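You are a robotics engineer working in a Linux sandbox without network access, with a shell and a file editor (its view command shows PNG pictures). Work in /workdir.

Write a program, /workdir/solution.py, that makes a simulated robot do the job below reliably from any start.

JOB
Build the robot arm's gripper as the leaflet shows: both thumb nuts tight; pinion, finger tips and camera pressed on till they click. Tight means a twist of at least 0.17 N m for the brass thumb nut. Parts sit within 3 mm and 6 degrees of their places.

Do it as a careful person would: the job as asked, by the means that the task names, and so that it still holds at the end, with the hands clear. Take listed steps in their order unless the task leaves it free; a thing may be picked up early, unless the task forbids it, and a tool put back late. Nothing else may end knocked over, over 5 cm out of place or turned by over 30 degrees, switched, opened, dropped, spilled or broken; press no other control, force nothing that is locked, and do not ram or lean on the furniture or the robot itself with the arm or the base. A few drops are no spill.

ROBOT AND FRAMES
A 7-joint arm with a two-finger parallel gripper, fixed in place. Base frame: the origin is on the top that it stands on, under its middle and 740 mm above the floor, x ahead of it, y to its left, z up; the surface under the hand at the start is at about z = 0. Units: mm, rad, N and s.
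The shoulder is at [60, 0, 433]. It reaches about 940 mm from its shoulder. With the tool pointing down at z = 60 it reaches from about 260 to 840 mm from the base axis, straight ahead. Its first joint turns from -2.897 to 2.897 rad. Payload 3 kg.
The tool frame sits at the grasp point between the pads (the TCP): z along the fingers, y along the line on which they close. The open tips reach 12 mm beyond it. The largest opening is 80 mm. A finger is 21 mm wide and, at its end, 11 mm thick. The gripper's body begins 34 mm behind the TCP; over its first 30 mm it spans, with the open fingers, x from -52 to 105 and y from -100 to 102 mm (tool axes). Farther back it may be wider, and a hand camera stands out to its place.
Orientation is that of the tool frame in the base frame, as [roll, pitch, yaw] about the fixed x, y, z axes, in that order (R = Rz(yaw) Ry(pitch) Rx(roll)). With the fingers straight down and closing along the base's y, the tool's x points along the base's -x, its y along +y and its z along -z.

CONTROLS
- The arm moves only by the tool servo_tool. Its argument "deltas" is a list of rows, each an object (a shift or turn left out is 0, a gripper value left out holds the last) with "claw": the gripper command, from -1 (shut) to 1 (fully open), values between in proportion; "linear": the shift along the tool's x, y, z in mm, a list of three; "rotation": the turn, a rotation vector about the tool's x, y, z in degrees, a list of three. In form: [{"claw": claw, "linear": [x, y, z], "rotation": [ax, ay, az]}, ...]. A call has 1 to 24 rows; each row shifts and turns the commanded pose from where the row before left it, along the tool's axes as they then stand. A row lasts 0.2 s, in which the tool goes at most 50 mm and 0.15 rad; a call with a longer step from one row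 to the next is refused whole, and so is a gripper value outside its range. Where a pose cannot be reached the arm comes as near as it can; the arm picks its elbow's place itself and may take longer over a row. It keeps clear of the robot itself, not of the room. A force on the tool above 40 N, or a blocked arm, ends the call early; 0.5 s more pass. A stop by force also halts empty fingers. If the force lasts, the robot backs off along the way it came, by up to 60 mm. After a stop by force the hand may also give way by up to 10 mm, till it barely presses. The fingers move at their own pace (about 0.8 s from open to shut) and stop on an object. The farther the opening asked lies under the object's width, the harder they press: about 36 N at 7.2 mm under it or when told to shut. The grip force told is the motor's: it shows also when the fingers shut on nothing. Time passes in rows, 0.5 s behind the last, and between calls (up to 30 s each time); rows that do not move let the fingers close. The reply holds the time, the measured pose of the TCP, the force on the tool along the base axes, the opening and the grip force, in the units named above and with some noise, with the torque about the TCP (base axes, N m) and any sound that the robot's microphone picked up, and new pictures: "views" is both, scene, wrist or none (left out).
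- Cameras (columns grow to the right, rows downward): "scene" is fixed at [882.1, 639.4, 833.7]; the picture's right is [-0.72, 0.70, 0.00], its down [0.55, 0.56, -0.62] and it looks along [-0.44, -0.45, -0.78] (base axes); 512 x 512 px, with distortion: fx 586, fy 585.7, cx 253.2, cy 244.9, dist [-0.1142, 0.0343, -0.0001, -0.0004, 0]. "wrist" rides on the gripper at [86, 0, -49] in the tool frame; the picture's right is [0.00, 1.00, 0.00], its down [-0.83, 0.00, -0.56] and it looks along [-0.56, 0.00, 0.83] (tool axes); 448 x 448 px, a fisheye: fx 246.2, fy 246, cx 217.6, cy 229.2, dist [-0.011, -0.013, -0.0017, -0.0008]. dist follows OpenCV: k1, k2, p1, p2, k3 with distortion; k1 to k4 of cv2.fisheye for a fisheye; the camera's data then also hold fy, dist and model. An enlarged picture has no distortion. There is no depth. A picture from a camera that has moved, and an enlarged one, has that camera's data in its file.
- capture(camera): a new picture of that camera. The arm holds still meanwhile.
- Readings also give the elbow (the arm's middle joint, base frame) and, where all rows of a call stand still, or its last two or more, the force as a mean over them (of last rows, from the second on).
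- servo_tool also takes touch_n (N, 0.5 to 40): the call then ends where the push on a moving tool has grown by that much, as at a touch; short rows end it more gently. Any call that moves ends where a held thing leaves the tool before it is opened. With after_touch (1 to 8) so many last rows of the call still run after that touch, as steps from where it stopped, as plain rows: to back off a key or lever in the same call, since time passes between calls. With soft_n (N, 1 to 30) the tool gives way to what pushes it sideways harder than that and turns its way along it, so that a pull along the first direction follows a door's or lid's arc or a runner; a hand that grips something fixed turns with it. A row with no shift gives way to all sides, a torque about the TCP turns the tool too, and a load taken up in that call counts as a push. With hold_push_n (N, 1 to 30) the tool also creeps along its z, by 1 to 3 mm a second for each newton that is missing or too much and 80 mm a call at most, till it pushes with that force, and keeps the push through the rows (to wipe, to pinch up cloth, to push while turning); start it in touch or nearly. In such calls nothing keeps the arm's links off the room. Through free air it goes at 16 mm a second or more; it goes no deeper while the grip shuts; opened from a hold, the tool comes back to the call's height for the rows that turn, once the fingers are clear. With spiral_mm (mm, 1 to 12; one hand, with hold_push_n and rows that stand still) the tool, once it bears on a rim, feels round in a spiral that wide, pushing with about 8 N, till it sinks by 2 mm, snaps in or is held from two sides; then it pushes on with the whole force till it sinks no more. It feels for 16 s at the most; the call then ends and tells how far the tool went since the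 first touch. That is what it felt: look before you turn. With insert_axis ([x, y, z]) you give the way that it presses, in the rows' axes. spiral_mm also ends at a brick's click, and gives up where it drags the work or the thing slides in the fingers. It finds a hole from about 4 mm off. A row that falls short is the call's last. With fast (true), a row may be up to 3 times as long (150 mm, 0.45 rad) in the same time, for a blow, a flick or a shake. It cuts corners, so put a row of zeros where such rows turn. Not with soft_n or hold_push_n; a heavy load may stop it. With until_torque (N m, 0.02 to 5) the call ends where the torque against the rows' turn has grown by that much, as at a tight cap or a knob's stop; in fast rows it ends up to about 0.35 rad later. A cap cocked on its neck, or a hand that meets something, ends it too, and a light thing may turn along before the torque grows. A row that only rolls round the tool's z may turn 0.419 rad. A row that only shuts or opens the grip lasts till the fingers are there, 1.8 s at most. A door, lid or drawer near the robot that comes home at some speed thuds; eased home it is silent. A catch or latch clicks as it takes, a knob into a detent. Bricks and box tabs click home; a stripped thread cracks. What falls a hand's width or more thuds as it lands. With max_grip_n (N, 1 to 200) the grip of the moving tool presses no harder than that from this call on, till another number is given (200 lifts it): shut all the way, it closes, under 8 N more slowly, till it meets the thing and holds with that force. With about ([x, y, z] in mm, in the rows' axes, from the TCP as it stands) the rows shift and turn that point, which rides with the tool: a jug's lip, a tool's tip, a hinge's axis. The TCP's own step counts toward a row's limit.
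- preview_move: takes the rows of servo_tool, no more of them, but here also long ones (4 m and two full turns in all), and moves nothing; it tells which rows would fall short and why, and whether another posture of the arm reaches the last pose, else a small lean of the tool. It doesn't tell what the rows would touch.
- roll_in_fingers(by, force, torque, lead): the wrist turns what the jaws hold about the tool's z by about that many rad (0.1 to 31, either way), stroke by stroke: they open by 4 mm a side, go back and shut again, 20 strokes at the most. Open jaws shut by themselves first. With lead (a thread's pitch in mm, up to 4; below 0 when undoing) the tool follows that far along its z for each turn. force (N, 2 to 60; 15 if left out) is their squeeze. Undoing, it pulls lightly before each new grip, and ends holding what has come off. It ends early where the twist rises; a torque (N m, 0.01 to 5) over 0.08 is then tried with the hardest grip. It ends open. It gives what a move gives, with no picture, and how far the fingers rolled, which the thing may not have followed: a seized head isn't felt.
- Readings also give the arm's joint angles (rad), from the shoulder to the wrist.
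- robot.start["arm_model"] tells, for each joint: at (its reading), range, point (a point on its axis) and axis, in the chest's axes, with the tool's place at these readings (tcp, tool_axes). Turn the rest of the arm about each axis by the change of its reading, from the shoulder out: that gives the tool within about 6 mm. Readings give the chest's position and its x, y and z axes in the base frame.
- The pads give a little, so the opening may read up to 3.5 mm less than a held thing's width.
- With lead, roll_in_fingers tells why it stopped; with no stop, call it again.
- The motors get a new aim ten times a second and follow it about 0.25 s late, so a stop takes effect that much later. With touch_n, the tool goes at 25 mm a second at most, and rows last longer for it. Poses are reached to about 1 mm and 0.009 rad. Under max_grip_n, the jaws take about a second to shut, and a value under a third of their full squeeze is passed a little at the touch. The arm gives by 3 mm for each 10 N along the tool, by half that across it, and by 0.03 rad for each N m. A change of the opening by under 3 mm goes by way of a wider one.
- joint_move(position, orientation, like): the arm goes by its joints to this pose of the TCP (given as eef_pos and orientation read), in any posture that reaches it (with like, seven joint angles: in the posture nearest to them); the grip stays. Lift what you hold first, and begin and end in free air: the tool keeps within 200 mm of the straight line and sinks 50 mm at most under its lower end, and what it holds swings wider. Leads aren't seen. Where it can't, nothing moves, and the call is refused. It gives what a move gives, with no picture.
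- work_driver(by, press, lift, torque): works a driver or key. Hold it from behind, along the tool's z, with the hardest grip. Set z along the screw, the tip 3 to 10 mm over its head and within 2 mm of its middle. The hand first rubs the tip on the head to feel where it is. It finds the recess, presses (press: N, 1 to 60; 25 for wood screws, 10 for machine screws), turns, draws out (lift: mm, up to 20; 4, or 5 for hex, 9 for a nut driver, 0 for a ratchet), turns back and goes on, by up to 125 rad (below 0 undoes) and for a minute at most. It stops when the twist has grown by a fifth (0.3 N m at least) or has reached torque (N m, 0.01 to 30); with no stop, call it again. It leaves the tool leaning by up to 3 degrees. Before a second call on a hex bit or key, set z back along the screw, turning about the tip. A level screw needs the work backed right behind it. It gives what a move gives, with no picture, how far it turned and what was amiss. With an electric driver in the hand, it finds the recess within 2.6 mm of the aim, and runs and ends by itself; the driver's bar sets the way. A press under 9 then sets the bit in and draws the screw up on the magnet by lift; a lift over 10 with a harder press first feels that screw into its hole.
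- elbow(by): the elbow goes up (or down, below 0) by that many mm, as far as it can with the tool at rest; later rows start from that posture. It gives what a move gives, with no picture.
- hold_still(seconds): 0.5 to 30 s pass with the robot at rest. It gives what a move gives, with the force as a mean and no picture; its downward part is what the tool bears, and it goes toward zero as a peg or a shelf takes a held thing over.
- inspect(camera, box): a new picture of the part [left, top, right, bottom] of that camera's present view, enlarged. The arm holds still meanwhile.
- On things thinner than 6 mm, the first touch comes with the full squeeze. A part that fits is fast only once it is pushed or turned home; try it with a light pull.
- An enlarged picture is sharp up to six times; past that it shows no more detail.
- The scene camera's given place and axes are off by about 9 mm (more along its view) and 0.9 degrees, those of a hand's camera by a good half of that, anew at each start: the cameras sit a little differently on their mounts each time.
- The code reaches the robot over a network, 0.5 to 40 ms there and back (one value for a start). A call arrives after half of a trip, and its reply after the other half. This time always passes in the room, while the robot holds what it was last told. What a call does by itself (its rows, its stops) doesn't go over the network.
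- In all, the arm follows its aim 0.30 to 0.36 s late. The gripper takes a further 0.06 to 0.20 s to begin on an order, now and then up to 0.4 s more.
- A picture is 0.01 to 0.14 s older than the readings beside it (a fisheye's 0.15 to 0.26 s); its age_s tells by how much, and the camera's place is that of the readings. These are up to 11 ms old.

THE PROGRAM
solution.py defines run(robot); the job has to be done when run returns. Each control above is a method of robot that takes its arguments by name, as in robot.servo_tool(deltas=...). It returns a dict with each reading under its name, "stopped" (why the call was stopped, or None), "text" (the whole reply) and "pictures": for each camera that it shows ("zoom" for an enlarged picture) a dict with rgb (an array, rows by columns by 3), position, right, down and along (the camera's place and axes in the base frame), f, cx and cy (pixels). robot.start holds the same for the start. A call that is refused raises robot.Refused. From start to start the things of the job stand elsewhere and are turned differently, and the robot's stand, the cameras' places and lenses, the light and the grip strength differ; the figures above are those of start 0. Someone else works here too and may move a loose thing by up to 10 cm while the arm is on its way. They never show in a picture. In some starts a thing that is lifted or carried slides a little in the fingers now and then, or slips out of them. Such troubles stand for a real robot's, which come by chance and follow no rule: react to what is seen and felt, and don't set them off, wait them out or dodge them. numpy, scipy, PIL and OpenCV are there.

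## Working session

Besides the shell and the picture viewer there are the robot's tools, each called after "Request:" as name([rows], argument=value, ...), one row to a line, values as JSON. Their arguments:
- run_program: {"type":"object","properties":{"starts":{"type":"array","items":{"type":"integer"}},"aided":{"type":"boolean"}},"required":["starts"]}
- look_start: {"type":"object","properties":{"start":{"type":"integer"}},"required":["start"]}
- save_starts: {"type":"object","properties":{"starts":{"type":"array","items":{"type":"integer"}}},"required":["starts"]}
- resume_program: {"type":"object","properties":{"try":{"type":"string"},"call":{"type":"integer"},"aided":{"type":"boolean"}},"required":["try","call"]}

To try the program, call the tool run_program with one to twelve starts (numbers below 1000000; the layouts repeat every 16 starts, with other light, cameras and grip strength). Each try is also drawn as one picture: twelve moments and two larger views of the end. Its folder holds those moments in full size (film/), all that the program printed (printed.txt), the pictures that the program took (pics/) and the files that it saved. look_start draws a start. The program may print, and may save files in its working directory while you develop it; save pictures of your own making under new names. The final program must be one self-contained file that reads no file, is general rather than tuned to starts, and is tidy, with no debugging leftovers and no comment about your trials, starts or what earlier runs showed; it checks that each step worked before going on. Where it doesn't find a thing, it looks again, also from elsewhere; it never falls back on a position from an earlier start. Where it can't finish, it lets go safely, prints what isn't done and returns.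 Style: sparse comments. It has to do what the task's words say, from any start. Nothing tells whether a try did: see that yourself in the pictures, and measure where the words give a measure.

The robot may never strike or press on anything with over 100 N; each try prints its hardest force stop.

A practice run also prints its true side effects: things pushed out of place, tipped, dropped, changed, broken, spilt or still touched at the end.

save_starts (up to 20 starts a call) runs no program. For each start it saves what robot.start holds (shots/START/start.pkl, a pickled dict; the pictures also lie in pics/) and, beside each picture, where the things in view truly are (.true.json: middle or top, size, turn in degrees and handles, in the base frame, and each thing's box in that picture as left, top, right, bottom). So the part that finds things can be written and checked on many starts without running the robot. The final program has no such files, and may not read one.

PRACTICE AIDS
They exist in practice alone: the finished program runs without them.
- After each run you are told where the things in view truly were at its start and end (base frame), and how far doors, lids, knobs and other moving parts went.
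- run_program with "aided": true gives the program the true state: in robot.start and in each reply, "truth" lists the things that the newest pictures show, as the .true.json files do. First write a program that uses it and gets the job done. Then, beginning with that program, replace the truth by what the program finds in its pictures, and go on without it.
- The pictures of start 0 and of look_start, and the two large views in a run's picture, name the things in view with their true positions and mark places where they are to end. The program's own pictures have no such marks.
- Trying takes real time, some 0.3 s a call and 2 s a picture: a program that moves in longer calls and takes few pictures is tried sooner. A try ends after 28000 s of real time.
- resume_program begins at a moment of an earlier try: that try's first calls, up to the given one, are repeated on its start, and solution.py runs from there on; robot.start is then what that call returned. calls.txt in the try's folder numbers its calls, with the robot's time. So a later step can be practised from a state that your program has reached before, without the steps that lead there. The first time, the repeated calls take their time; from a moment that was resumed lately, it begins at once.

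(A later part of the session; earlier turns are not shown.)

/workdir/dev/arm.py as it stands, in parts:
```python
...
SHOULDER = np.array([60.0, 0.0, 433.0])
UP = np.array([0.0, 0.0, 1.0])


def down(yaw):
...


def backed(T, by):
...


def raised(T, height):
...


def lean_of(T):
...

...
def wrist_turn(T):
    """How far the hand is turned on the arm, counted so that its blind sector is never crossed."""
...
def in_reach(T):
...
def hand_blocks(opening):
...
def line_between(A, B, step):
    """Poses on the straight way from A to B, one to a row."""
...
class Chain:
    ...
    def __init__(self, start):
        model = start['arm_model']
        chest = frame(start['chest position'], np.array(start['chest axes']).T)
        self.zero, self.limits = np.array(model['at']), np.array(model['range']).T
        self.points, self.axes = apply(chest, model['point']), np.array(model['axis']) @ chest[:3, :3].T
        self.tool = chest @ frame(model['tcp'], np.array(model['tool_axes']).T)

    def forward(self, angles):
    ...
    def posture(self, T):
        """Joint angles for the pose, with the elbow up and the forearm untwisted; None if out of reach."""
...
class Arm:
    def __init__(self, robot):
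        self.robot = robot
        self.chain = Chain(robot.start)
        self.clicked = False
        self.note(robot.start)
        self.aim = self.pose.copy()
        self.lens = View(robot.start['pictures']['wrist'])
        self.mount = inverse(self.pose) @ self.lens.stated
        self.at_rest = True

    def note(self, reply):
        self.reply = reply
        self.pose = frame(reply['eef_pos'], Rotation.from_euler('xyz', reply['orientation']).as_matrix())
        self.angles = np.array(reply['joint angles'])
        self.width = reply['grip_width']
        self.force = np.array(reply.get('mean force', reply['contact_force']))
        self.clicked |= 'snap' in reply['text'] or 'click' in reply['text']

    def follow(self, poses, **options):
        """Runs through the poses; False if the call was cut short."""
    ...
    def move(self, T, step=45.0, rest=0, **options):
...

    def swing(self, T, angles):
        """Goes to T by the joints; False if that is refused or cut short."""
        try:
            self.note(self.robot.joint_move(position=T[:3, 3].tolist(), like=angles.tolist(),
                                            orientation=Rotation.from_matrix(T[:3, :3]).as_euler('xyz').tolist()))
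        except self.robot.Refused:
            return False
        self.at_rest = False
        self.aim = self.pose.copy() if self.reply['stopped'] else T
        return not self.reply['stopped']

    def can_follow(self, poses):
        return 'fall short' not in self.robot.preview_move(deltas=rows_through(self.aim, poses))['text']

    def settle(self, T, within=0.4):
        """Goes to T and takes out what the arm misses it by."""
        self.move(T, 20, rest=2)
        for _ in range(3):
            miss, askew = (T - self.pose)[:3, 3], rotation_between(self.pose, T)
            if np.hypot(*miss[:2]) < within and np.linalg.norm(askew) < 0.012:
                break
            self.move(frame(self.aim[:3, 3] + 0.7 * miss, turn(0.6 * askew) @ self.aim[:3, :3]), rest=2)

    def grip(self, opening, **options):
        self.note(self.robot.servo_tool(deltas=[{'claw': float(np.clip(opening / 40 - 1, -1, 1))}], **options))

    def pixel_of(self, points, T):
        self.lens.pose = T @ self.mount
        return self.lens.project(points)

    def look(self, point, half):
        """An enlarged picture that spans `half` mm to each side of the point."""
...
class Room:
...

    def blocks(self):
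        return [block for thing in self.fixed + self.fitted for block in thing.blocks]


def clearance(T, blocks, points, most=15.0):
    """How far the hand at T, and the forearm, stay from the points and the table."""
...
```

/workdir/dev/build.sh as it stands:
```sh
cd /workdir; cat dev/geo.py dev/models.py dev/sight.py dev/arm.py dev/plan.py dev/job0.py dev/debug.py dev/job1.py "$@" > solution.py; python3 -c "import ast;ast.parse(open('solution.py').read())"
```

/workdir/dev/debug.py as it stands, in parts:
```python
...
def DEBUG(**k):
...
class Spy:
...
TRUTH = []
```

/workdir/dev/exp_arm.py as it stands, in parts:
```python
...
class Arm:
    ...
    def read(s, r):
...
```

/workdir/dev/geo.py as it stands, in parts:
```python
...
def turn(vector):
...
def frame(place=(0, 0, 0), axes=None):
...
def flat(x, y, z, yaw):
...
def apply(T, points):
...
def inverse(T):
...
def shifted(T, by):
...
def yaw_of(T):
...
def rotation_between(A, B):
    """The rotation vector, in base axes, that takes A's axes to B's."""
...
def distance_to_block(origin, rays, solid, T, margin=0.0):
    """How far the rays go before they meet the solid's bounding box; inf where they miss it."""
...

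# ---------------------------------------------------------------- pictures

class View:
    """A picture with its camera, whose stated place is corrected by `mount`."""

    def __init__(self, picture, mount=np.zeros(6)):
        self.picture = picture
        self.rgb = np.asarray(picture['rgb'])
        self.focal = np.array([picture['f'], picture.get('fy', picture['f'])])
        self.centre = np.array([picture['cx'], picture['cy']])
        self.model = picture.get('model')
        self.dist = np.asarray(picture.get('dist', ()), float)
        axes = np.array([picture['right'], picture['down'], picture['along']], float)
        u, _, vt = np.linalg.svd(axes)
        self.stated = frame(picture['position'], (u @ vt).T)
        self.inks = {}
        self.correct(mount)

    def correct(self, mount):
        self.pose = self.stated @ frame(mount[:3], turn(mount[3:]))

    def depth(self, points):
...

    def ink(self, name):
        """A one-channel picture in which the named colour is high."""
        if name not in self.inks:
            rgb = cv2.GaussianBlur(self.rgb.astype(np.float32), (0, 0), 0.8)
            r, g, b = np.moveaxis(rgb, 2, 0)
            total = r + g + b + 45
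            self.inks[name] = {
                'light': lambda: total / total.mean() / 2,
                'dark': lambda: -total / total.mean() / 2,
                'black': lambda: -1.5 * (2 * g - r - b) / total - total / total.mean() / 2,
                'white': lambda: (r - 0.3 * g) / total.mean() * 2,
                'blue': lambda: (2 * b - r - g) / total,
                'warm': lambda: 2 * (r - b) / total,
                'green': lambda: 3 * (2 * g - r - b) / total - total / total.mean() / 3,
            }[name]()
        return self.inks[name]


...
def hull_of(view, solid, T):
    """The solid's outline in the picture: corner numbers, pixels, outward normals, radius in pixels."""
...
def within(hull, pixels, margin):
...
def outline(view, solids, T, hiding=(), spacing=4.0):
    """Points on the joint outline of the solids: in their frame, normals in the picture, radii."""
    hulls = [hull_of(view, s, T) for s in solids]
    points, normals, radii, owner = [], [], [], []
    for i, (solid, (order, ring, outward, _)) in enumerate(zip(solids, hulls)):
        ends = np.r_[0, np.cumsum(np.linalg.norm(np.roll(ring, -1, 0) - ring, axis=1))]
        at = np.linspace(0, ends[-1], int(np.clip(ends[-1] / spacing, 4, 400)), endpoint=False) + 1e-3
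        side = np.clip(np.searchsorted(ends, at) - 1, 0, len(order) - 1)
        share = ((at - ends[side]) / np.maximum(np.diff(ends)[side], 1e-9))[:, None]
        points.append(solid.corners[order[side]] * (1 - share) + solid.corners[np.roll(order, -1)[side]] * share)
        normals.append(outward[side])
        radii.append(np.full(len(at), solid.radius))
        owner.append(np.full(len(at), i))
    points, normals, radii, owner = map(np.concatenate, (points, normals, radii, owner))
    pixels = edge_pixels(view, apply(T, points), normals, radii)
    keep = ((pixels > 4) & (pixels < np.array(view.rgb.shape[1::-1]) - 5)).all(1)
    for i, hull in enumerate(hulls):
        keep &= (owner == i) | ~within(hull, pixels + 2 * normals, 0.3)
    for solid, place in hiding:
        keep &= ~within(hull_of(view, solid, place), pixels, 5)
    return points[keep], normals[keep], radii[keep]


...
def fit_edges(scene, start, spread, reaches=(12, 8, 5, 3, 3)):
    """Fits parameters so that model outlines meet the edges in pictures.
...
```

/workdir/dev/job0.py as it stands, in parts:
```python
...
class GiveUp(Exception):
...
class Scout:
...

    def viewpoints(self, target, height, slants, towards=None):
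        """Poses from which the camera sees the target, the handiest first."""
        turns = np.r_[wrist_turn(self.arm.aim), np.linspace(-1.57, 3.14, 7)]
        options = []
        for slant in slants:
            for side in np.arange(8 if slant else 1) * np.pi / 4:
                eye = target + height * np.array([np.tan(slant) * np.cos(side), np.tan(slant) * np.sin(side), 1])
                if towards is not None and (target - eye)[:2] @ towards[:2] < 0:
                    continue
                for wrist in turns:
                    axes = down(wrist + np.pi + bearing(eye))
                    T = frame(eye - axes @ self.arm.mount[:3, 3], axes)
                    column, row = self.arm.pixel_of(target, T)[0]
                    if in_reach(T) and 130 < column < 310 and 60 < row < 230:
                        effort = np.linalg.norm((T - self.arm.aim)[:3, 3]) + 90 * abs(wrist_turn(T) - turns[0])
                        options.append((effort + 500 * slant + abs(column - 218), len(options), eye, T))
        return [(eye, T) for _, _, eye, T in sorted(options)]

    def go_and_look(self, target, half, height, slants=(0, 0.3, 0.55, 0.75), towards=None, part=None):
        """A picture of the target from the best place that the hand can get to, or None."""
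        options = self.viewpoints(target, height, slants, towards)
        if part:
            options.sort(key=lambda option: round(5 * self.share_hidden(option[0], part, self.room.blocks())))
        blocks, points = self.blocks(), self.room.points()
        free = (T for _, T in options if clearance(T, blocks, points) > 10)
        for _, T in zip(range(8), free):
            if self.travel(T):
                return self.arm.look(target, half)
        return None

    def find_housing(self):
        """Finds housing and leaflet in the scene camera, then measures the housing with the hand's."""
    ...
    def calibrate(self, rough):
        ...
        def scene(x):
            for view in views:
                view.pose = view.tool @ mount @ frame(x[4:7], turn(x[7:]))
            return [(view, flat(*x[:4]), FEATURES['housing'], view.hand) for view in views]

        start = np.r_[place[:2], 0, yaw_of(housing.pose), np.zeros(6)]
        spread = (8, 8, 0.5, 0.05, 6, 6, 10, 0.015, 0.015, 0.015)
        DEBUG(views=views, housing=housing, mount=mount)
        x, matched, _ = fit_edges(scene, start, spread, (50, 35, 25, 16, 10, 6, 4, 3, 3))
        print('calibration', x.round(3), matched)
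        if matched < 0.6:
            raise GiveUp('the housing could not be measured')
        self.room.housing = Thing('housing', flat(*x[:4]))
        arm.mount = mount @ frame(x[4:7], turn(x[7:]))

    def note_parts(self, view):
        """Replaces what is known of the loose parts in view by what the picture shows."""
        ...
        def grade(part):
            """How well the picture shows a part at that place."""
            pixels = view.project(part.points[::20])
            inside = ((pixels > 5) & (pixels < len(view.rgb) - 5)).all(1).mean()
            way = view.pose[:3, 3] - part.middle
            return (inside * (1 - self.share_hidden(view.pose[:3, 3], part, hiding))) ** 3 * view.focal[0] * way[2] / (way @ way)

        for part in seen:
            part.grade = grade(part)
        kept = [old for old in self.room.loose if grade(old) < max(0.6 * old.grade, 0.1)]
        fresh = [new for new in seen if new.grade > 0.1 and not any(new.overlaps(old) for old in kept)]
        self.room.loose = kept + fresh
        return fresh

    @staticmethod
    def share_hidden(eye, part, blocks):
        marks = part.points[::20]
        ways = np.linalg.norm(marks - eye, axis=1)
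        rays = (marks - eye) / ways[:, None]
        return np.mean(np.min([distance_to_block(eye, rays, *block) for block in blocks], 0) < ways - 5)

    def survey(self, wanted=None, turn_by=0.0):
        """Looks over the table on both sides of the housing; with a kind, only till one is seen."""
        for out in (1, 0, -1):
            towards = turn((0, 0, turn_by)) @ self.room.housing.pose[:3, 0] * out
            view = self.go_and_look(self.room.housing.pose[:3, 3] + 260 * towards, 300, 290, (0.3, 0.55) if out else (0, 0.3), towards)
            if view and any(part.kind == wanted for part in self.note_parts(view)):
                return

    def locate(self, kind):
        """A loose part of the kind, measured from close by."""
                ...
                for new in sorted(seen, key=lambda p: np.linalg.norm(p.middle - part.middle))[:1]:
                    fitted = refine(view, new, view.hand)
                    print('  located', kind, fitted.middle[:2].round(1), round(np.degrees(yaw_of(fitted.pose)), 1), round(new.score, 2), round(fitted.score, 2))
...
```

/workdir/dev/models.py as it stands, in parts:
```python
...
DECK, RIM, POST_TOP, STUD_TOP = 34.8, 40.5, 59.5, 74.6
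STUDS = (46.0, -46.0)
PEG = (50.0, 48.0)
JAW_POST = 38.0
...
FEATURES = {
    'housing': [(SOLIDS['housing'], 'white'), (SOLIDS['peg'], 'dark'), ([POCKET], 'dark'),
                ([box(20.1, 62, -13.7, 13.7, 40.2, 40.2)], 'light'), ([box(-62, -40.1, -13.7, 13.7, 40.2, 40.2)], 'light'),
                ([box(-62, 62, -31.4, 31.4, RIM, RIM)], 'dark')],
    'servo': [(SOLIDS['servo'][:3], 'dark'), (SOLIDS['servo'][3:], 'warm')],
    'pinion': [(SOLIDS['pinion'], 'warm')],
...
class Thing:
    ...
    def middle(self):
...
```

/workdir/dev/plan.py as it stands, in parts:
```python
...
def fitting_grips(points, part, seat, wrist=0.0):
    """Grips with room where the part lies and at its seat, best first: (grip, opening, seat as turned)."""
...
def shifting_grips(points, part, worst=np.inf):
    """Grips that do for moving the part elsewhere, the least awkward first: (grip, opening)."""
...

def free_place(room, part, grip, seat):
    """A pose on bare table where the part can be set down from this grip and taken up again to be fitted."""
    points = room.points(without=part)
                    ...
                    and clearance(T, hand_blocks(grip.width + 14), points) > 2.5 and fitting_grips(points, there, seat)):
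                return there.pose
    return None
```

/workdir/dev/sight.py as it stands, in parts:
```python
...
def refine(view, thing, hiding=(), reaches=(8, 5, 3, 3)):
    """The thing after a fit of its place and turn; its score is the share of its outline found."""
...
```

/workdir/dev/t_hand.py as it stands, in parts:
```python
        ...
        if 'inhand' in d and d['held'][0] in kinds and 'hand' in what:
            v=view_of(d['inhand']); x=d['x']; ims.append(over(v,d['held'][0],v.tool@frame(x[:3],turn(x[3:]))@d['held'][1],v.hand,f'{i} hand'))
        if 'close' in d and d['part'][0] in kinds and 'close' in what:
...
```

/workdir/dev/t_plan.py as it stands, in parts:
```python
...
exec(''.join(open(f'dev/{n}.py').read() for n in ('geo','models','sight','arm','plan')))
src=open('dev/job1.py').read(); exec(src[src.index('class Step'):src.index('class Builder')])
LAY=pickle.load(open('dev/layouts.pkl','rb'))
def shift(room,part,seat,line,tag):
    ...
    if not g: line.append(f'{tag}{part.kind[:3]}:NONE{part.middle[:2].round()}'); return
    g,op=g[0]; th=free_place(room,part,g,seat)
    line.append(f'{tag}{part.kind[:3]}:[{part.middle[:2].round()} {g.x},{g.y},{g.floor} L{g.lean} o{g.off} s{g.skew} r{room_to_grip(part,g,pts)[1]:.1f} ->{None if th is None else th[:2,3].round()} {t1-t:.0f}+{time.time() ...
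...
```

```bash
cd /workdir && python3 - <<'E'
import pickle
s=pickle.load(open('shots/0/start.pkl','rb')); print(s['arm_model']['range'])
s=open('dev/geo.py').read()
s=s.replace("""        self.inks = {}
        self.correct(mount)

    def correct(self, mount):
        self.pose = self.stated @ frame(mount[:3], turn(mount[3:]))
""","""        self.inks = {}
        self.hand = []
""")
s=s.replace('''    """A picture with its camera, whose stated place is corrected by `mount`."""

    def __init__(self, picture, mount=np.zeros(6)):''','''    """A picture with its camera, and the solids of the hand where they show in it."""

    def __init__(self, picture):''')
s=s.replace("self.stated = frame(picture['position'], (u @ vt).T)","self.pose = frame(picture['position'], (u @ vt).T)")
s=s.replace("""    def ink(self, name):""","""    def screened(self, points, blocks):
        \"\"\"Which of the points lie behind any of the blocks.\"\"\"
        return behind(self.pose[:3, 3], points, blocks)

    def ink(self, name):""") if False else s
s=s.replace("""

# ---------------------------------------------------------------- pictures
""","""

def behind(eye, points, blocks):
    \"\"\"Which of the points the blocks hide from the eye.\"\"\"
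    ways = np.linalg.norm(points - eye, axis=1)
    hidden = np.zeros(len(points), bool)
    for solid, T in blocks:
        hidden |= distance_to_block(eye, (points - eye) / ways[:, None], solid, T, 0.5) < ways - 3
    return hidden


# ---------------------------------------------------------------- pictures
""")
s=s.replace("""    for solid, place in hiding:
        keep &= ~within(hull_of(view, solid, place), pixels, 5)
""","""    for solid, place in view.hand:
        keep &= ~within(hull_of(view, solid, place), pixels, 5)
    keep &= ~behind(view.pose[:3, 3], apply(T, points), hiding)
""")
open('dev/geo.py','w').write(s)

s=open('dev/arm.py').read()
s=s.replace("self.lens.stated","self.lens.pose")
a=s.index("    def can_follow"); b=s.index("    def settle")
s=s[:a]+'''    def spin(self, to, place):
        """Turns the last joint alone to that angle, ending with the TCP at place."""
        angles = np.r_[self.angles[:6], to]
        return self.swing(frame(place, down(yaw_of(self.pose) + self.angles[6] - to)), angles)

    def press(self, force, rows=6, **options):
        self.follow([self.aim] * rows, hold_push_n=force, **options)
        self.aim = backed(self.pose, -GIVE * abs(self.force[2]))

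    def ease_off(self):
        self.move(backed(self.aim, GIVE * abs(self.force[2])))

'''+s[b:]
s=s.replace("""UP = np.array([0.0, 0.0, 1.0])
""","""UP = np.array([0.0, 0.0, 1.0])
GIVE = 0.3  # mm per N along the tool
""")
s=s.replace("""    def grip(self, opening, **options):
        self.note(self.robot.servo_tool(deltas=[{'claw': float(np.clip(opening / 40 - 1, -1, 1))}], **options))
""","""    def grip(self, opening, force=200):
        self.note(self.robot.servo_tool(deltas=[{'claw': float(np.clip(opening / 40 - 1, -1, 1))}], max_grip_n=force))

    def twist(self):
        \"\"\"The torque about the upright that the tool bears, as a mean of a few readings.\"\"\"
        return abs(np.mean([self.robot.hold_still(seconds=0.5)['moment'][2] for _ in range(4)]))
""")
open('dev/arm.py','w').write(s)

s=open('dev/job0.py').read()
a=s.index("    def blocks(self):"); b=s.index("    def viewpoints")
s=s[:a]+'''    def gauge(self):
        """A function that tells how much room the hand and its load have at a pose."""
        blocks, points = hand_blocks(self.arm.width), self.room.points()
        if not self.held:
            return lambda T: clearance(T, blocks, points)
        load, tree = self.held.points[::3], cKDTree(points)
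        return lambda T: min(clearance(T, blocks, points), apply(T, load)[:, 2].min(),
                             tree.query(apply(T, load), distance_upper_bound=20)[0].min() - 2)

    def travel(self, goal):
        """Goes to goal by the lowest clear way; False if there is none."""
        arm, room_at = self.arm, self.gauge()
        if room_at(goal) < 1:
            return False

        def way_up(T, height):
            least = min(10.0, room_at(T) - 1.5)
            for out in (T, backed(T, 40), backed(T, 90)):
                if in_reach(raised(out, height)) and all(room_at(P) > least for P in line_between(out, raised(out, height), 12)):
                    return [T, out, raised(out, height)]
            return None

        for height in (0, 80, 100, 125, 150, 190, 250, 330):
            leave, arrive = way_up(arm.aim, height) or [arm.aim], way_up(goal, height)
            first = arm.angles if np.allclose(leave[-1], arm.aim) else arm.chain.posture(leave[-1])
            last = arrive and arm.chain.posture(arrive[-1])
            if first is None or last is None:
                continue
            shares = np.linspace(0, 1, int(np.abs(last - first) @ (50, 50, 30, 30, 15, 20, 8)) + 3)[1:]
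            if all(room_at(arm.chain.forward(first + u * (last - first))[0]) > 9 for u in shares):
                return arm.along(leave) and arm.swing(arrive[-1], last) and arm.along(arrive[::-1])
        return False

'''+s[b:]
s=s.replace("""        blocks, points = self.blocks(), self.room.points()
        free = (T for _, T in options if clearance(T, blocks, points) > 10)
""","""        room_at = self.gauge()
        free = (T for _, T in options if room_at(T) > 10)
""")
s=s.replace("round(5 * self.share_hidden(option[0], part, self.room.blocks()))","round(5 * behind(option[0], part.points[::20], self.room.blocks()).mean())")
s=s.replace("(1 - self.share_hidden(view.pose[:3, 3], part, hiding))","(1 - behind(view.pose[:3, 3], part.points[::20], hiding).mean())")
a=s.index("    @staticmethod\n    def share_hidden"); b=s.index("    def survey")
s=s[:a]+s[b:]
s=s.replace("FEATURES['housing'], view.hand)","FEATURES['housing'], ())")
s=s.replace("refine(view, new, view.hand)","refine(view, new, self.room.blocks())")
open('dev/job0.py','w').write(s)
s=open('dev/arm.py').read()
s=s.replace('''    def swing(self, T, angles):''','''    def along(self, corners):
        """Goes in straight lines through the corners."""
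        poses = [T for A, B in zip(corners, corners[1:]) if not np.allclose(A, B) for T in line_between(A, B, 30)]
        return not poses or self.follow(poses)

    def swing(self, T, angles):''')
open('dev/arm.py','w').write(s)
E
cat > dev/job1.py <<'E'


# ---------------------------------------------------------------- the job

class Step:
    """A part's place on the housing, and how far above it the part first meets its guide."""

    def __init__(self, name, kind, place, entry):
        self.name, self.kind, self.seat, self.entry = name, kind, flat(*place), entry


STEPS = [
    Step('servo', 'servo', (0, 0, 7, 0), 28),
    Step('pinion', 'pinion', (0, 0, 46.6, 0), 7),
    *[Step(f'jaw {k + 1}', 'jaw', (side * JAW_POST, 0, DECK, k * np.pi), 23.5) for k, side in enumerate((1, -1))],
    Step('bridge plate', 'bridge', (0, 0, POST_TOP, 0), 15.5),
    *[Step(f'thumb nut {k + 1}', 'nut', (0, y, POST_TOP + 4, 0), 11.5) for k, y in enumerate(STUDS)],
    *[Step(f'finger tip {k + 1}', 'tip', (side * JAW_POST, 0, DECK + 43.8, 0), 13.5) for k, side in enumerate((1, -1))],
    Step('camera', 'camera', (*PEG, DECK, 0), 12),
]
CLICKING = ('pinion', 'tip', 'camera')
PITCH, TIGHT = 1.0, 0.2


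class Astray(Exception):
    """A part is not where, or not held how, it was taken to be."""


class Handler(Scout):
    """Takes parts up and sets them down."""

    def pick(self, part, grip, opening):
        """Takes the part up; False if the hand cannot get to it."""
        arm = self.arm
        arm.grip(opening)
        if not self.travel(backed(part.pose @ grip.pose, grip.depth + 20)):
            return False
        view = arm.look(part.middle, part.radius + 12)
        hiding = self.room.blocks()
        if behind(view.pose[:3, 3], part.points[::10], hiding).mean() < 0.6:
            now = refine(view, part, hiding, (20, 12, 8, 5, 3, 3))
            DEBUG(close=view, part=now)
            say('close', (now.middle - part.middle)[:2].round(1), rotation_between(part.pose, now.pose)[2].round(3), round(now.score, 2))
            if now.score < 0.5 or np.linalg.norm(now.middle - part.middle) > 4:
                raise Astray(f'the {part.kind} is not where it was seen')
            part.pose = now.pose
        T = part.pose @ grip.pose
        arm.settle(backed(T, grip.depth + 5))
        arm.move(T, 5, touch_n=5)
        self.say('down')
        if np.linalg.norm((arm.pose - T)[:3, 3]) < 4:
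            arm.grip(0)
        if not grip.width - 4 < arm.width < max(grip.width, grip.span) + 1.5:
            self.say('missed')
            arm.grip(opening)
            arm.move(backed(T, grip.depth + 20), 15)
            raise Astray(f'the fingers did not close on the {part.kind}')
        self.room.loose.remove(part)
        self.grip, self.held = grip, Thing(part.kind, inverse(grip.square))
        view = self.look_at_held()
        stands = arm.pose @ self.held.pose
        stands = refine(view, Thing(part.kind, flat(*stands[:2, 3], part.pose[2, 3], yaw_of(stands))), hiding, (25, 16, 10, 6, 4, 3))
        if stands.score > 0.5:
            self.held.pose = inverse(arm.pose) @ stands.pose
        self.first_sight = self.sight_of_held(view, self.held.pose)
        say('held', (self.held.pose @ grip.square)[:3, 3].round(1), rotation_between(inverse(grip.square), self.held.pose).round(3), round(stands.score, 2), 'w', arm.width, grip.width)
        arm.move(shifted(backed(arm.aim, 15), 5 * UP), 10)
        self.check_hold()
        return True

    def look_at_held(self):
        return self.arm.look(apply(self.arm.pose, self.held.middle), self.held.radius + 10)

    def sight_of_held(self, view, guess, reaches=(25, 16, 10, 6, 4, 3)):
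        """The held part in the tool frame, as the picture shows it."""
        def pose(x):
            return frame(x[:3], turn(x[3:])) @ guess
        x, matched, _ = fit_edges(lambda x: [(view, view.tool @ pose(x), FEATURES[self.held.kind], ())], np.zeros(6),
                                  (3, 0.5, 3, 0.01, 0.08, 0.02), reaches)
        DEBUG(inhand=view, held=Thing(self.held.kind, guess), x=x)
        return Thing(self.held.kind, pose(x), matched)

    def check_hold(self):
        if self.arm.width < self.grip.width - 4.5:
            self.say('DROPPED')
            self.held = None
            raise Astray(f'the {self.grip.kind} slipped out of the fingers')

    def carry(self, where, height):
        """Brings the held part to that height over its place; the hand's pose for it there, or None."""
        reached = self.travel(shifted(where @ inverse(self.held.pose), height * UP))
        self.check_hold()
        return where @ inverse(self.held.pose) if reached else None

    def note_sliding(self):
        """Looks whether the part has slid in the fingers; False if its pose there is no longer known."""
        now = self.sight_of_held(self.look_at_held(), self.first_sight.pose)
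        slide = now.pose @ inverse(self.first_sight.pose)
        moved = np.linalg.norm(apply(slide, self.held.points) - self.held.points, axis=1).max()
        say('slide', slide[:3, 3].round(1), rotation_between(np.eye(4), slide).round(3), round(moved, 1), round(self.first_sight.score, 2), round(now.score, 2), 'SLID' if moved > 1.2 or now.score < 0.45 else '')
        if now.score < 0.45:
            return False
        if moved > 1.2:
            self.held.pose, self.first_sight = slide @ self.held.pose, now
        return True

    def set_down(self, there):
        """Sets the held part down on the table; False if the hand cannot get there."""
        arm = self.arm
        T = self.carry(there, 25)
        if T is None:
            return False
        if self.note_sliding() and self.gauge()(shifted(there @ inverse(self.held.pose), 3 * UP)) > 1:
            T = there @ inverse(self.held.pose)
            arm.move(shifted(T, 15 * UP), 10)
        arm.move(shifted(T, -2 * UP), 5, touch_n=3)
        self.say('set down')
        arm.grip(self.grip.width + 12)
        self.room.loose.append(Thing(self.held.kind, there))
        self.held = None
        arm.move(backed(arm.aim, self.grip.depth + 20), 15)
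        return True

    def put_aside(self, seat):
        """Frees the hand of what it holds."""
        part = Thing(self.held.kind, self.arm.pose @ self.held.pose)
        for _, there in zip(range(4), free_places(self.room, part, self.grip, seat)):
            if self.set_down(there):
                return
        raise GiveUp(f'there is no place to set the {part.kind} down')

    def shift(self, part, seat):
        """Moves an awkwardly placed part to where it can be gripped for fitting."""
        for grip, opening in shifting_grips(self.room.points(without=part), part)[:5]:
            say('shift', part.kind, grip.x, grip.y, grip.floor, 'lean', grip.lean, 'off', grip.off, 'skew', grip.skew)
            if any(True for _ in free_places(self.room, part, grip, seat)) and self.pick(part, grip, opening):
                return self.put_aside(seat)
        raise Astray(f'the hand cannot get at the {part.kind}')


class Builder(Handler):
    def build(self):
        self.find_housing()
        self.survey()
        say([(p.kind[:3], *p.middle[:2].round().astype(int).tolist()) for p in self.room.loose])
        self.clear_surroundings()
        for step in STEPS:
            self.fit(step)
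        self.inspect_work()

    def seat_of(self, step):
        return self.room.housing.pose @ step.seat

    def clear_surroundings(self):
        """Moves parts off the housing that the growing assembly would shut in."""
        housing = self.room.housing
        for index, step in {step.kind: (index, step) for index, step in enumerate(STEPS)}.values():
            points = np.concatenate([housing.points, *[Thing(s.kind, self.seat_of(s)).points for s in STEPS[:index]]])
            for part in [p for p in self.room.loose if p.kind == step.kind and np.linalg.norm(p.middle - housing.middle) < 160]:
                if index and not shifting_grips(points, part, 0.7):
                    try:
                        part = self.look_closer(part)
                        if part:
                            self.shift(part, self.seat_of(step))
                    except Astray as trouble:
                        print(trouble)

    def fit(self, step):
        seat = self.seat_of(step)
        say('==', step.name, self.arm.reply['time'])
        for _ in range(10):
            try:
                part = self.locate(step.kind)
                for grip, opening, turned in fitting_grips(self.room.points(without=part), part, seat, wrist_turn(self.arm.aim))[:3]:
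                    if self.pick(part, grip, opening):
                        return self.install(step, turned)
                self.shift(part, seat)
            except Astray as trouble:
                print(f'{step.name}: {trouble}')
                if self.held:
                    self.put_aside(seat)
        raise GiveUp(f'the {step.name} could not be fitted')

    def install(self, step, seat):
        arm, room = self.arm, self.room
        if step.kind == 'nut':
            seat = seat @ flat(0, 0, 0, 2.8 - wrist_turn(seat @ inverse(self.held.pose)))
        top = max(thing.points[:, 2].max() for thing in (room.housing, *room.fitted))
        if self.carry(seat, top + 14 - seat[2, 3]) is None:
            raise Astray('the hand cannot bring it to its place')
        for _ in range(3):
            if self.insert(step, seat):
                break
        else:
            raise Astray('it does not go in')
        if step.kind == 'nut':
            self.screw_down(seat)
        arm.grip(self.grip.width + 6)
        self.held = None
        arm.move(raised(arm.aim, top + 45), 15)
        part = Thing(step.kind, seat)
        if not self.is_seated(part):
            raise Astray('it is not seen in its place')
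        room.fitted.append(part)

    def insert(self, step, seat):
        """Lowers the held part onto its guide and presses it home; False, with the part lifted off, if it sticks."""
        arm = self.arm
        arm.move(shifted(seat @ inverse(self.held.pose), (step.entry + 8) * UP), 15, rest=2, touch_n=8)
        self.check_hold()
        known = self.note_sliding()
        P = seat @ inverse(self.held.pose)
        if not known or np.linalg.norm(lean_of(P)) > 0.12 or clearance(P, hand_blocks(self.grip.width + 6), self.room.points()) < 0.3:
            raise Astray('it has slid in the fingers')
        over = shifted(P, (step.entry + 4) * UP)
        arm.settle(over)
        arm.clicked = False
        arm.move(shifted(P, -1.5 * UP), 3, touch_n=4)
        self.say('in')
        arm.press(5)
        self.say(f'pressed, left {(arm.pose - P)[2, 3]:.1f}')
        if (arm.pose - P)[2, 3] > step.entry - 2.5 and step.kind != 'pinion':
            arm.press(10, spiral_mm=3)
            self.say(f'SPIRAL, left {(arm.pose - P)[2, 3]:.1f}')
        for force in (9, 14, 20) if step.kind in CLICKING else ():
            if not arm.clicked:
                arm.press(force)
                self.say(f'pressed {force}, left {(arm.pose - P)[2, 3]:.1f}')
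        left = (arm.pose - P)[2, 3]
        arm.ease_off()
        self.check_hold()
        if arm.clicked if step.kind in CLICKING else left < (step.entry - 2.5 if step.kind == 'nut' else 2):
            return True
        arm.move(raised(arm.aim, over[2, 3] + 4), 5, touch_n=15)
        return False

    def screw_down(self, seat):
        """Runs the nut down with a light grip that slips at the end, then tightens it with a hard one."""
        arm, opening = self.arm, self.grip.width + 6
        first, last = arm.chain.limits[:, 6] + (0.3, -0.25)
        home = (seat @ inverse(self.held.pose))[2, 3]
        place = np.r_[seat[:2, 3], arm.pose[2, 3]]
        to_go = place[2] - home + 0.5
        for _ in range(20):
            if to_go > 0:
                arm.grip(0, 10)
                sink = PITCH * (last - arm.angles[6]) / (2 * np.pi)
                to_go, place[2] = to_go - sink, max(place[2] - sink, home)
                arm.spin(last, place)
            else:
                arm.grip(0)
                arm.follow([arm.aim @ flat(0, 0, 0, 0.012 * k) for k in range(1, 25)], until_torque=0.24)
                twist = arm.twist()
                self.say(f'twist {twist:.2f}')
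                if twist > TIGHT:
                    return
                to_go = 0.0 if twist > 0.06 else 0.1
            arm.grip(opening)
            arm.spin(first, place)
        raise GiveUp('a thumb nut does not get tight')

    def is_seated(self, part):
        hiding = [block for thing in self.room.fitted if thing is not part for block in thing.blocks]
        view = self.arm.look(part.middle, part.radius + 15)
        seen = refine(view, part, hiding, (12, 8, 5, 3, 3))
        DEBUG(after=view, fixed=[seen])
        truth = [(apply(inverse(self.room.housing.pose), t['centre']).round(1), t['yaw'], t['tilt']) for t in TRUTH if np.linalg.norm(np.array(t['centre']) - part.middle) < 8]
        say('seated', (seen.middle - part.middle)[:2].round(1), rotation_between(part.pose, seen.pose)[2].round(3), round(seen.score, 2), truth[:1])
        return True

    def inspect_work(self):
        pass

    def say(self, tag):
        r = self.arm.reply
        extra = [l[:50] for l in r['text'].split('\n') if l.startswith(('heard', 'stopped', 'spiral', 'felt'))]
        say(tag, r['time'], apply(inverse(self.room.housing.pose), self.arm.pose[:3, 3]).round(1), 'F', self.arm.force.round(1), 'w', r['grip_width'], *extra)


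def run(robot):
    builder = Builder(Spy(robot))
    try:
        builder.build()
    except GiveUp as why:
        print('NOT DONE', why)
    builder.arm.move(raised(builder.arm.aim, 260))
    print('finished', len(builder.room.fitted), builder.arm.reply['time'])
E
cd /workdir && python3 - <<'E'
s=open('dev/job0.py').read()
a=s.index("    def locate(self, kind):")
s=s[:a]+'''    def look_closer(self, part):
        """The part as measured from close by, or None if it is not there."""
        view = self.go_and_look(part.middle, 100, 230, part=part)
        self.room.loose = [other for other in self.room.loose if other is not part]
        seen = [new for new in (self.note_parts(view) if view else ()) if new.kind == part.kind]
        for new in sorted(seen, key=lambda p: np.linalg.norm(p.middle - part.middle)):
            fitted = refine(view, new, self.room.blocks())
            say('located', part.kind, fitted.middle[:2].round(1), round(np.degrees(yaw_of(fitted.pose))), round(new.score, 2), round(fitted.score, 2))
            if fitted.score > 0.35:
                new.pose = fitted.pose
                return new
        return None

    def locate(self, kind):
        """A loose part of the kind, measured from close by."""
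        for turn_by in (0, 0.5, -0.5, 1.57, None):
            for _ in range(4):
                known = [part for part in self.room.loose if part.kind == kind]
                part = known and self.look_closer(max(known, key=lambda p: p.score - np.linalg.norm(p.middle - self.room.housing.middle) / 1000))
                if part:
                    return part
            if turn_by is not None:
                self.survey(kind, turn_by)
        raise GiveUp(f'no loose {kind} was found')
'''
s=s.replace("print('calibration'","say('calibration'")
open('dev/job0.py','w').write(s)
s=open('dev/plan.py').read()
s=s.replace("def free_place(room","def free_places(room").replace('"""A pose on bare table where','"""Poses on bare table where')
s=s.replace("""                return there.pose
    return None
""","""                yield there.pose
                break
""")
open('dev/plan.py','w').write(s)
s=open('dev/t_plan.py').read()
s=s.replace("th=free_place(room,part,g,seat)","th=next(free_places(room,part,g,seat),None)").replace("src.index('class Builder')","src.index('class Astray')")
open('dev/t_plan.py','w').write(s)
s=open('dev/debug.py').read()
s+='''
def say(*a):
    with open('say.txt', 'a') as f: print(*a, file=f)
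_print = print
def print(*a, **k):
    _print(*a, **k)
    if not k: say('!!', *a)
'''
open('dev/debug.py','w').write(s)
s=open('dev/t_hand.py').read()
s=s.replace(",v.hand,f'",",(),f'")
open('dev/t_hand.py','w').write(s)
E
sh dev/build.sh
```

```text
[[-2.86234, 2.86234], [-1.72788, 1.72788], [-2.86234, 2.86234], [0.10472, 3.03687], [-2.86234, 2.86234], [-0.57596, 3.12414], [-3.64774, 2.07694]]
```

Request:
run_program(starts=[7], aided=true)

```text
start 7: the program ran to its end; ended at 379 s after 272 calls; force stops 7, the hardest at 40 N; side effects: none; picture: runs/024_start7/film.png
truly, at the start (base frame, mm): black gripper servo middle [422.0, 164.0, 23.0], turned 65.0 degrees; blue toothed jaw middle [470.0, 246.0, 29.0], turned -49.0 degrees; blue toothed jaw middle [659.0, 449.0, 29.0], turned 25.0 degrees; grey bridge plate middle [108.0, 169.0, 8.0], turned -6.0 degrees; orange pinion middle [505.0, 504.0, 6.0], turned 14.0 degrees; red finger tip middle [225.0, 111.0, 12.0], turned -78.0 degrees; red finger tip middle [343.0, 32.0, 12.0], turned -142.0 degrees; brass thumb nut middle [227.0, 270.0, 7.0], turned -46.0 degrees; brass thumb nut middle [310.0, 397.0, 7.0], turned -28.0 degrees; green camera middle [240.0, 223.0, 14.0], turned 86.0 degrees; leaflet middle [594.0, 68.0, 133.0], turned -135.0 degrees
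truly, at the end (base frame, mm): blue toothed jaw middle [390.0, 322.0, 63.0], turned 45.0 degrees; blue toothed jaw middle [402.0, 301.0, 63.0], turned -135.0 degrees; grey bridge plate middle [108.0, 169.0, 8.0], turned -6.0 degrees; orange pinion middle [396.0, 311.0, 52.0], turned 0.0 degrees; red finger tip middle [225.0, 111.0, 12.0], turned -78.0 degrees; red finger tip middle [343.0, 32.0, 12.0], turned -142.0 degrees; brass thumb nut middle [227.0, 270.0, 7.0], turned -46.0 degrees; brass thumb nut middle [310.0, 397.0, 7.0], turned -28.0 degrees; green camera middle [240.0, 223.0, 14.0], turned 86.0 degrees; tape measure middle [325.0, -297.0, 33.0], turned -111.0 degrees; leaflet middle [594.0, 68.0, 133.0], turned -135.0 degrees
NOT DONE no loose bridge was found
finished 4 378.9
```

```bash
cd /workdir; ls runs | tail -5; ls runs/024_start7; cat runs/024_start7/say.txt | head -150; grep -n "passed its limit" runs/024_start7/spy.txt | cut -c1-300
```

```text
020_start2
021_start5
022_start2
023_start2
024_start7
calls.txt
film
film.png
log.pkl
pics
printed.txt
say.txt
solution.py
spy.txt
calibration [396.114 311.419  -0.475   0.788   1.409  -0.883 -10.038  -0.002   0.006   0.008] 0.9188135960164537
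[('jaw', 659, 450), ('pin', 506, 505), ('bri', 107, 168), ('bri', 328, -329), ('nut', 228, 270), ('nut', 310, 396), ('ser', 423, 163), ('tip', 225, 111), ('tip', 343, 33), ('jaw', 472, 246), ('cam', 241, 222)]
== servo 47.0
located servo [422.4 164.6] -115 0.86 1.0
close [-0.4  0.3] -0.002 0.97
down 59.9 [ -78.2 -118.9   42.9] F [ 0.3  0.8 -0.4] w 33.9
held [-0.2  0.4 -0.1] [-0.001  0.001 -0.006] 0.96 w 19.1 20.000000000000004
slide [-0.2 -0.1  0.1] [-0.     0.003  0.   ] 0.2 0.99 0.97 
in 78.2 [-18.4   0.2  75.2] F [ 0.6 -0.3 -1. ] w 19.1 stopped in row 4: the force on the tool changed by
pressed, left 20.7 80.1 [-18.1   0.7  70.1] F [-1.9 -2.9  0.2] w 19.1
slide [-0.1 -0.1  0.1] [-0.     0.002  0.   ] 0.2 0.99 0.98 
in 90.3 [-17.    0.2  76.8] F [0.3 1.1 0.2] w 19.1 stopped in row 4: the force on the tool changed by
pressed, left 27.4 92.2 [-17.1   0.1  76.8] F [-0.9 -0.3  4. ] w 19.1
SPIRAL, left 0.6 97.4 [-18.4   0.   50. ] F [-0.6 -0.6  4.6] w 19.1 stopped in row 6: it sank and bears again, or is h
seated [-0.8 -0.7] 0.002 0.84 [(array([-10.3,  -0.2,  30.5]), -135.0, 0)]
== pinion 102.2
located pinion [505.1 504.2] 14 0.88 1.0
close [-0.  -0.7] -0.002 0.98
down 116.6 [213.7  58.   15.1] F [ 0.6 -0.3 -0.3] w 48.8
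held [-0.3  0.3  0.2] [ 0.001 -0.     0.001] 0.78 w 34.0 35.30720336045178
slide [ 0.1  0.  -0. ] [0. 0. 0.] 0.1 0.99 0.97 
in 129.2 [ 0.4  0.3 61.3] F [0.1 0.4 0.1] w 34.0 heard: snap stopped in row 5: the force on the tool changed by
pressed, left 0.3 131.0 [ 0.5  0.2 61.3] F [-1.2 -1.2  4.8] w 34.0
seated [-0.3 -0.3] 0.001 0.99 [(array([ 0.3,  0.5, 52.5]), 0.0, 0)]
== jaw 1 136.2
located jaw [469.9 246. ] -49 0.78 0.93
close [-0.3  0.2] -0.001 0.96
down 147.5 [  -7.9 -133.    39.7] F [0.8 0.1 0.3] w 29.7
held [-1.   0.1  0.6] [ 0.002 -0.002  0.001] 0.9 w 14.9 16.0
slide [-0.1  0.   0.3] [ 0.001 -0.003 -0.001] 0.4 0.98 0.99 
in 161.7 [38.9  0.2 73.3] F [0.2 0.7 0.2] w 14.9 stopped in row 10: the force on the tool changed b
pressed, left -0.6 163.6 [39.1  0.1 73.3] F [-0.8 -0.8  4.1] w 14.9
seated [0.2 0.1] 0.004 0.97 [(array([ 3.2, 11.8, 63.5]), 45.0, 0)]
== jaw 2 168.7
located jaw [658.8 448.9] 25 0.8 0.94
shift jaw 0 0 26.5 lean 0.2 off 0 skew 0
close [-0.6 -0.6] -0.002 0.93
down 180.1 [ 310.6 -111.1   41.3] F [0.  0.2 0.1] w 30.2
held [-0.3 -0.1  0.4] [ 0.     0.001 -0.005] 0.89 w 15.1 16.0
slide [ 0.2  0.1 -0.2] [ 0.002 -0.004 -0.   ] 0.6 0.98 1.0 
set down 189.8 [ 203.3 -133.    41.3] F [-0.2 -0.7 -1. ] w 15.1 stopped in row 4: the force on the tool changed by
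located jaw [600.7 375.3] -3 0.74 0.91
close [-0.4  0.2] 0.002 0.98
down 205.8 [ 205.2 -133.8   39. ] F [-0.4  0.9  0.6] w 24.0
held [ 0.   0.3 -0.1] [ 0.001  0.    -0.001] 0.92 w 8.9 10.000000000000005
slide [-0.2 -0.1 -0.2] [ 0.001  0.006 -0.002] 0.3 0.91 1.0 
in 225.3 [-38.1  -0.4  72.8] F [ 0.3 -0.7 -0.5] w 8.9 stopped in row 10: the force on the tool changed b
pressed, left -0.5 227.2 [-38.1  -0.2  72.7] F [ 0.9 -1.8  4.2] w 8.9
seated [-0.4 -0.2] -0.003 0.92 [(array([ -3.2, -11.5,  63.5]), -135.0, 0)]
== bridge plate 231.8
located bridge [ 317.9 -306.1] 158 0.47 0.26
located bridge [ 321.3 -311.8] 158 0.44 0.23
located bridge [ 321.6 -310.5] 159 0.45 0.23
located bridge [ 332.3 -281.1] 158 0.38 0.2
located bridge [ 328.1 -283.3] 156 0.41 0.2
located bridge [ 328.3 -282.2] 155 0.39 0.23
located bridge [ 327.4 -282.6] 156 0.39 0.2
located bridge [ 328.3 -282.3] 156 0.38 0.21
located bridge [ 328.2 -282.8] 155 0.4 0.21
located bridge [ 328.3 -282.6] 156 0.38 0.2
located bridge [ 327.7 -282.7] 155 0.41 0.2
located bridge [ 328.1 -282.5] 155 0.4 0.21
located bridge [ 328.3 -281.8] 156 0.38 0.21
located bridge [ 328.2 -282.2] 155 0.4 0.19
located bridge [ 327.3 -287. ] 159 0.4 0.15
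located bridge [ 327.9 -281.7] 155 0.37 0.21
!! NOT DONE no loose bridge was found
!! finished 4 378.9
185:185 joint_move {'position': [578.5684040930321, 364.73069684201187, 330.0], 'like': [0.6128279974676886, 0.35962340182792923, -9.977616832565761e-05, 1.8505454382728725, -5.2936745195286496e-05, 0.9314494737046715, 1.4242811169795604], 'orientation': [3.141592653589793, 0.0, 2.3301791821922277]}
186:186 joint_move {'position': [592.023782753057, 380.3160290369199, 233.23728210937315], 'like': [0.6204917190425483, 0.5614999203163226, -0.00010147467843221104, 1.804685754298495, -3.5241436639090265e-05, 0.7754653639694852, 1.2076659550072688], 'orientation': [3.141592653589793, 0.0, 2.55444600
187:187 joint_move {'position': [558.5945516737302, 434.59187916921496, 233.23728210937315], 'like': [0.7168120694755225, 0.5811729506526402, -0.00010188379548000533, 1.770663962946966, -3.443165137910482e-05, 0.7898045492172626, 1.4303762189175442], 'orientation': [3.141592653589793, 0.0, 2.4280561
188:188 joint_move {'position': [570.4625198686365, 451.41748838359354, 233.23728210937315], 'like': [0.7239893431208817, 0.6360733545257301, -0.00010742463483669463, 1.6751011778025997, -2.8713164917159045e-05, 0.8304240328569015, 1.2132813248594434], 'orientation': [3.141592653589793, 0.0, 2.65232
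189:189 joint_move {'position': [608.0250557936873, 428.65233682639575, 233.23728210937315], 'like': [0.6636700961379565, 0.6773639284506301, -0.0001127658804422698, 1.6026889760442316, -2.333670261654962e-05, 0.8614958126219118, 0.6901008636015851], 'orientation': [-3.1415926535897927, 0.0, 3.11517
190:190 joint_move {'position': [581.6637456684434, 501.086109566605, 233.23728210937315], 'like': [0.7651998924166374, 0.7642858761425146, -0.00012179854124573748, 1.4487867857216725, -1.373027157689514e-05, 0.9285442271545461, 0.6937479985782002], 'orientation': [-3.141592653589793, 0.0, -3.070129
191:191 joint_move {'position': [670.6972199041854, 393.6510300846844, 233.23728210937315], 'like': [0.5724490935398328, 0.7751785739067363, -0.00012565823039485248, 1.429397021952692, -1.0135442652726143e-05, 0.9370282970943805, 0.6941168672256872], 'orientation': [3.141592653589793, 0.0, 3.0199326
```

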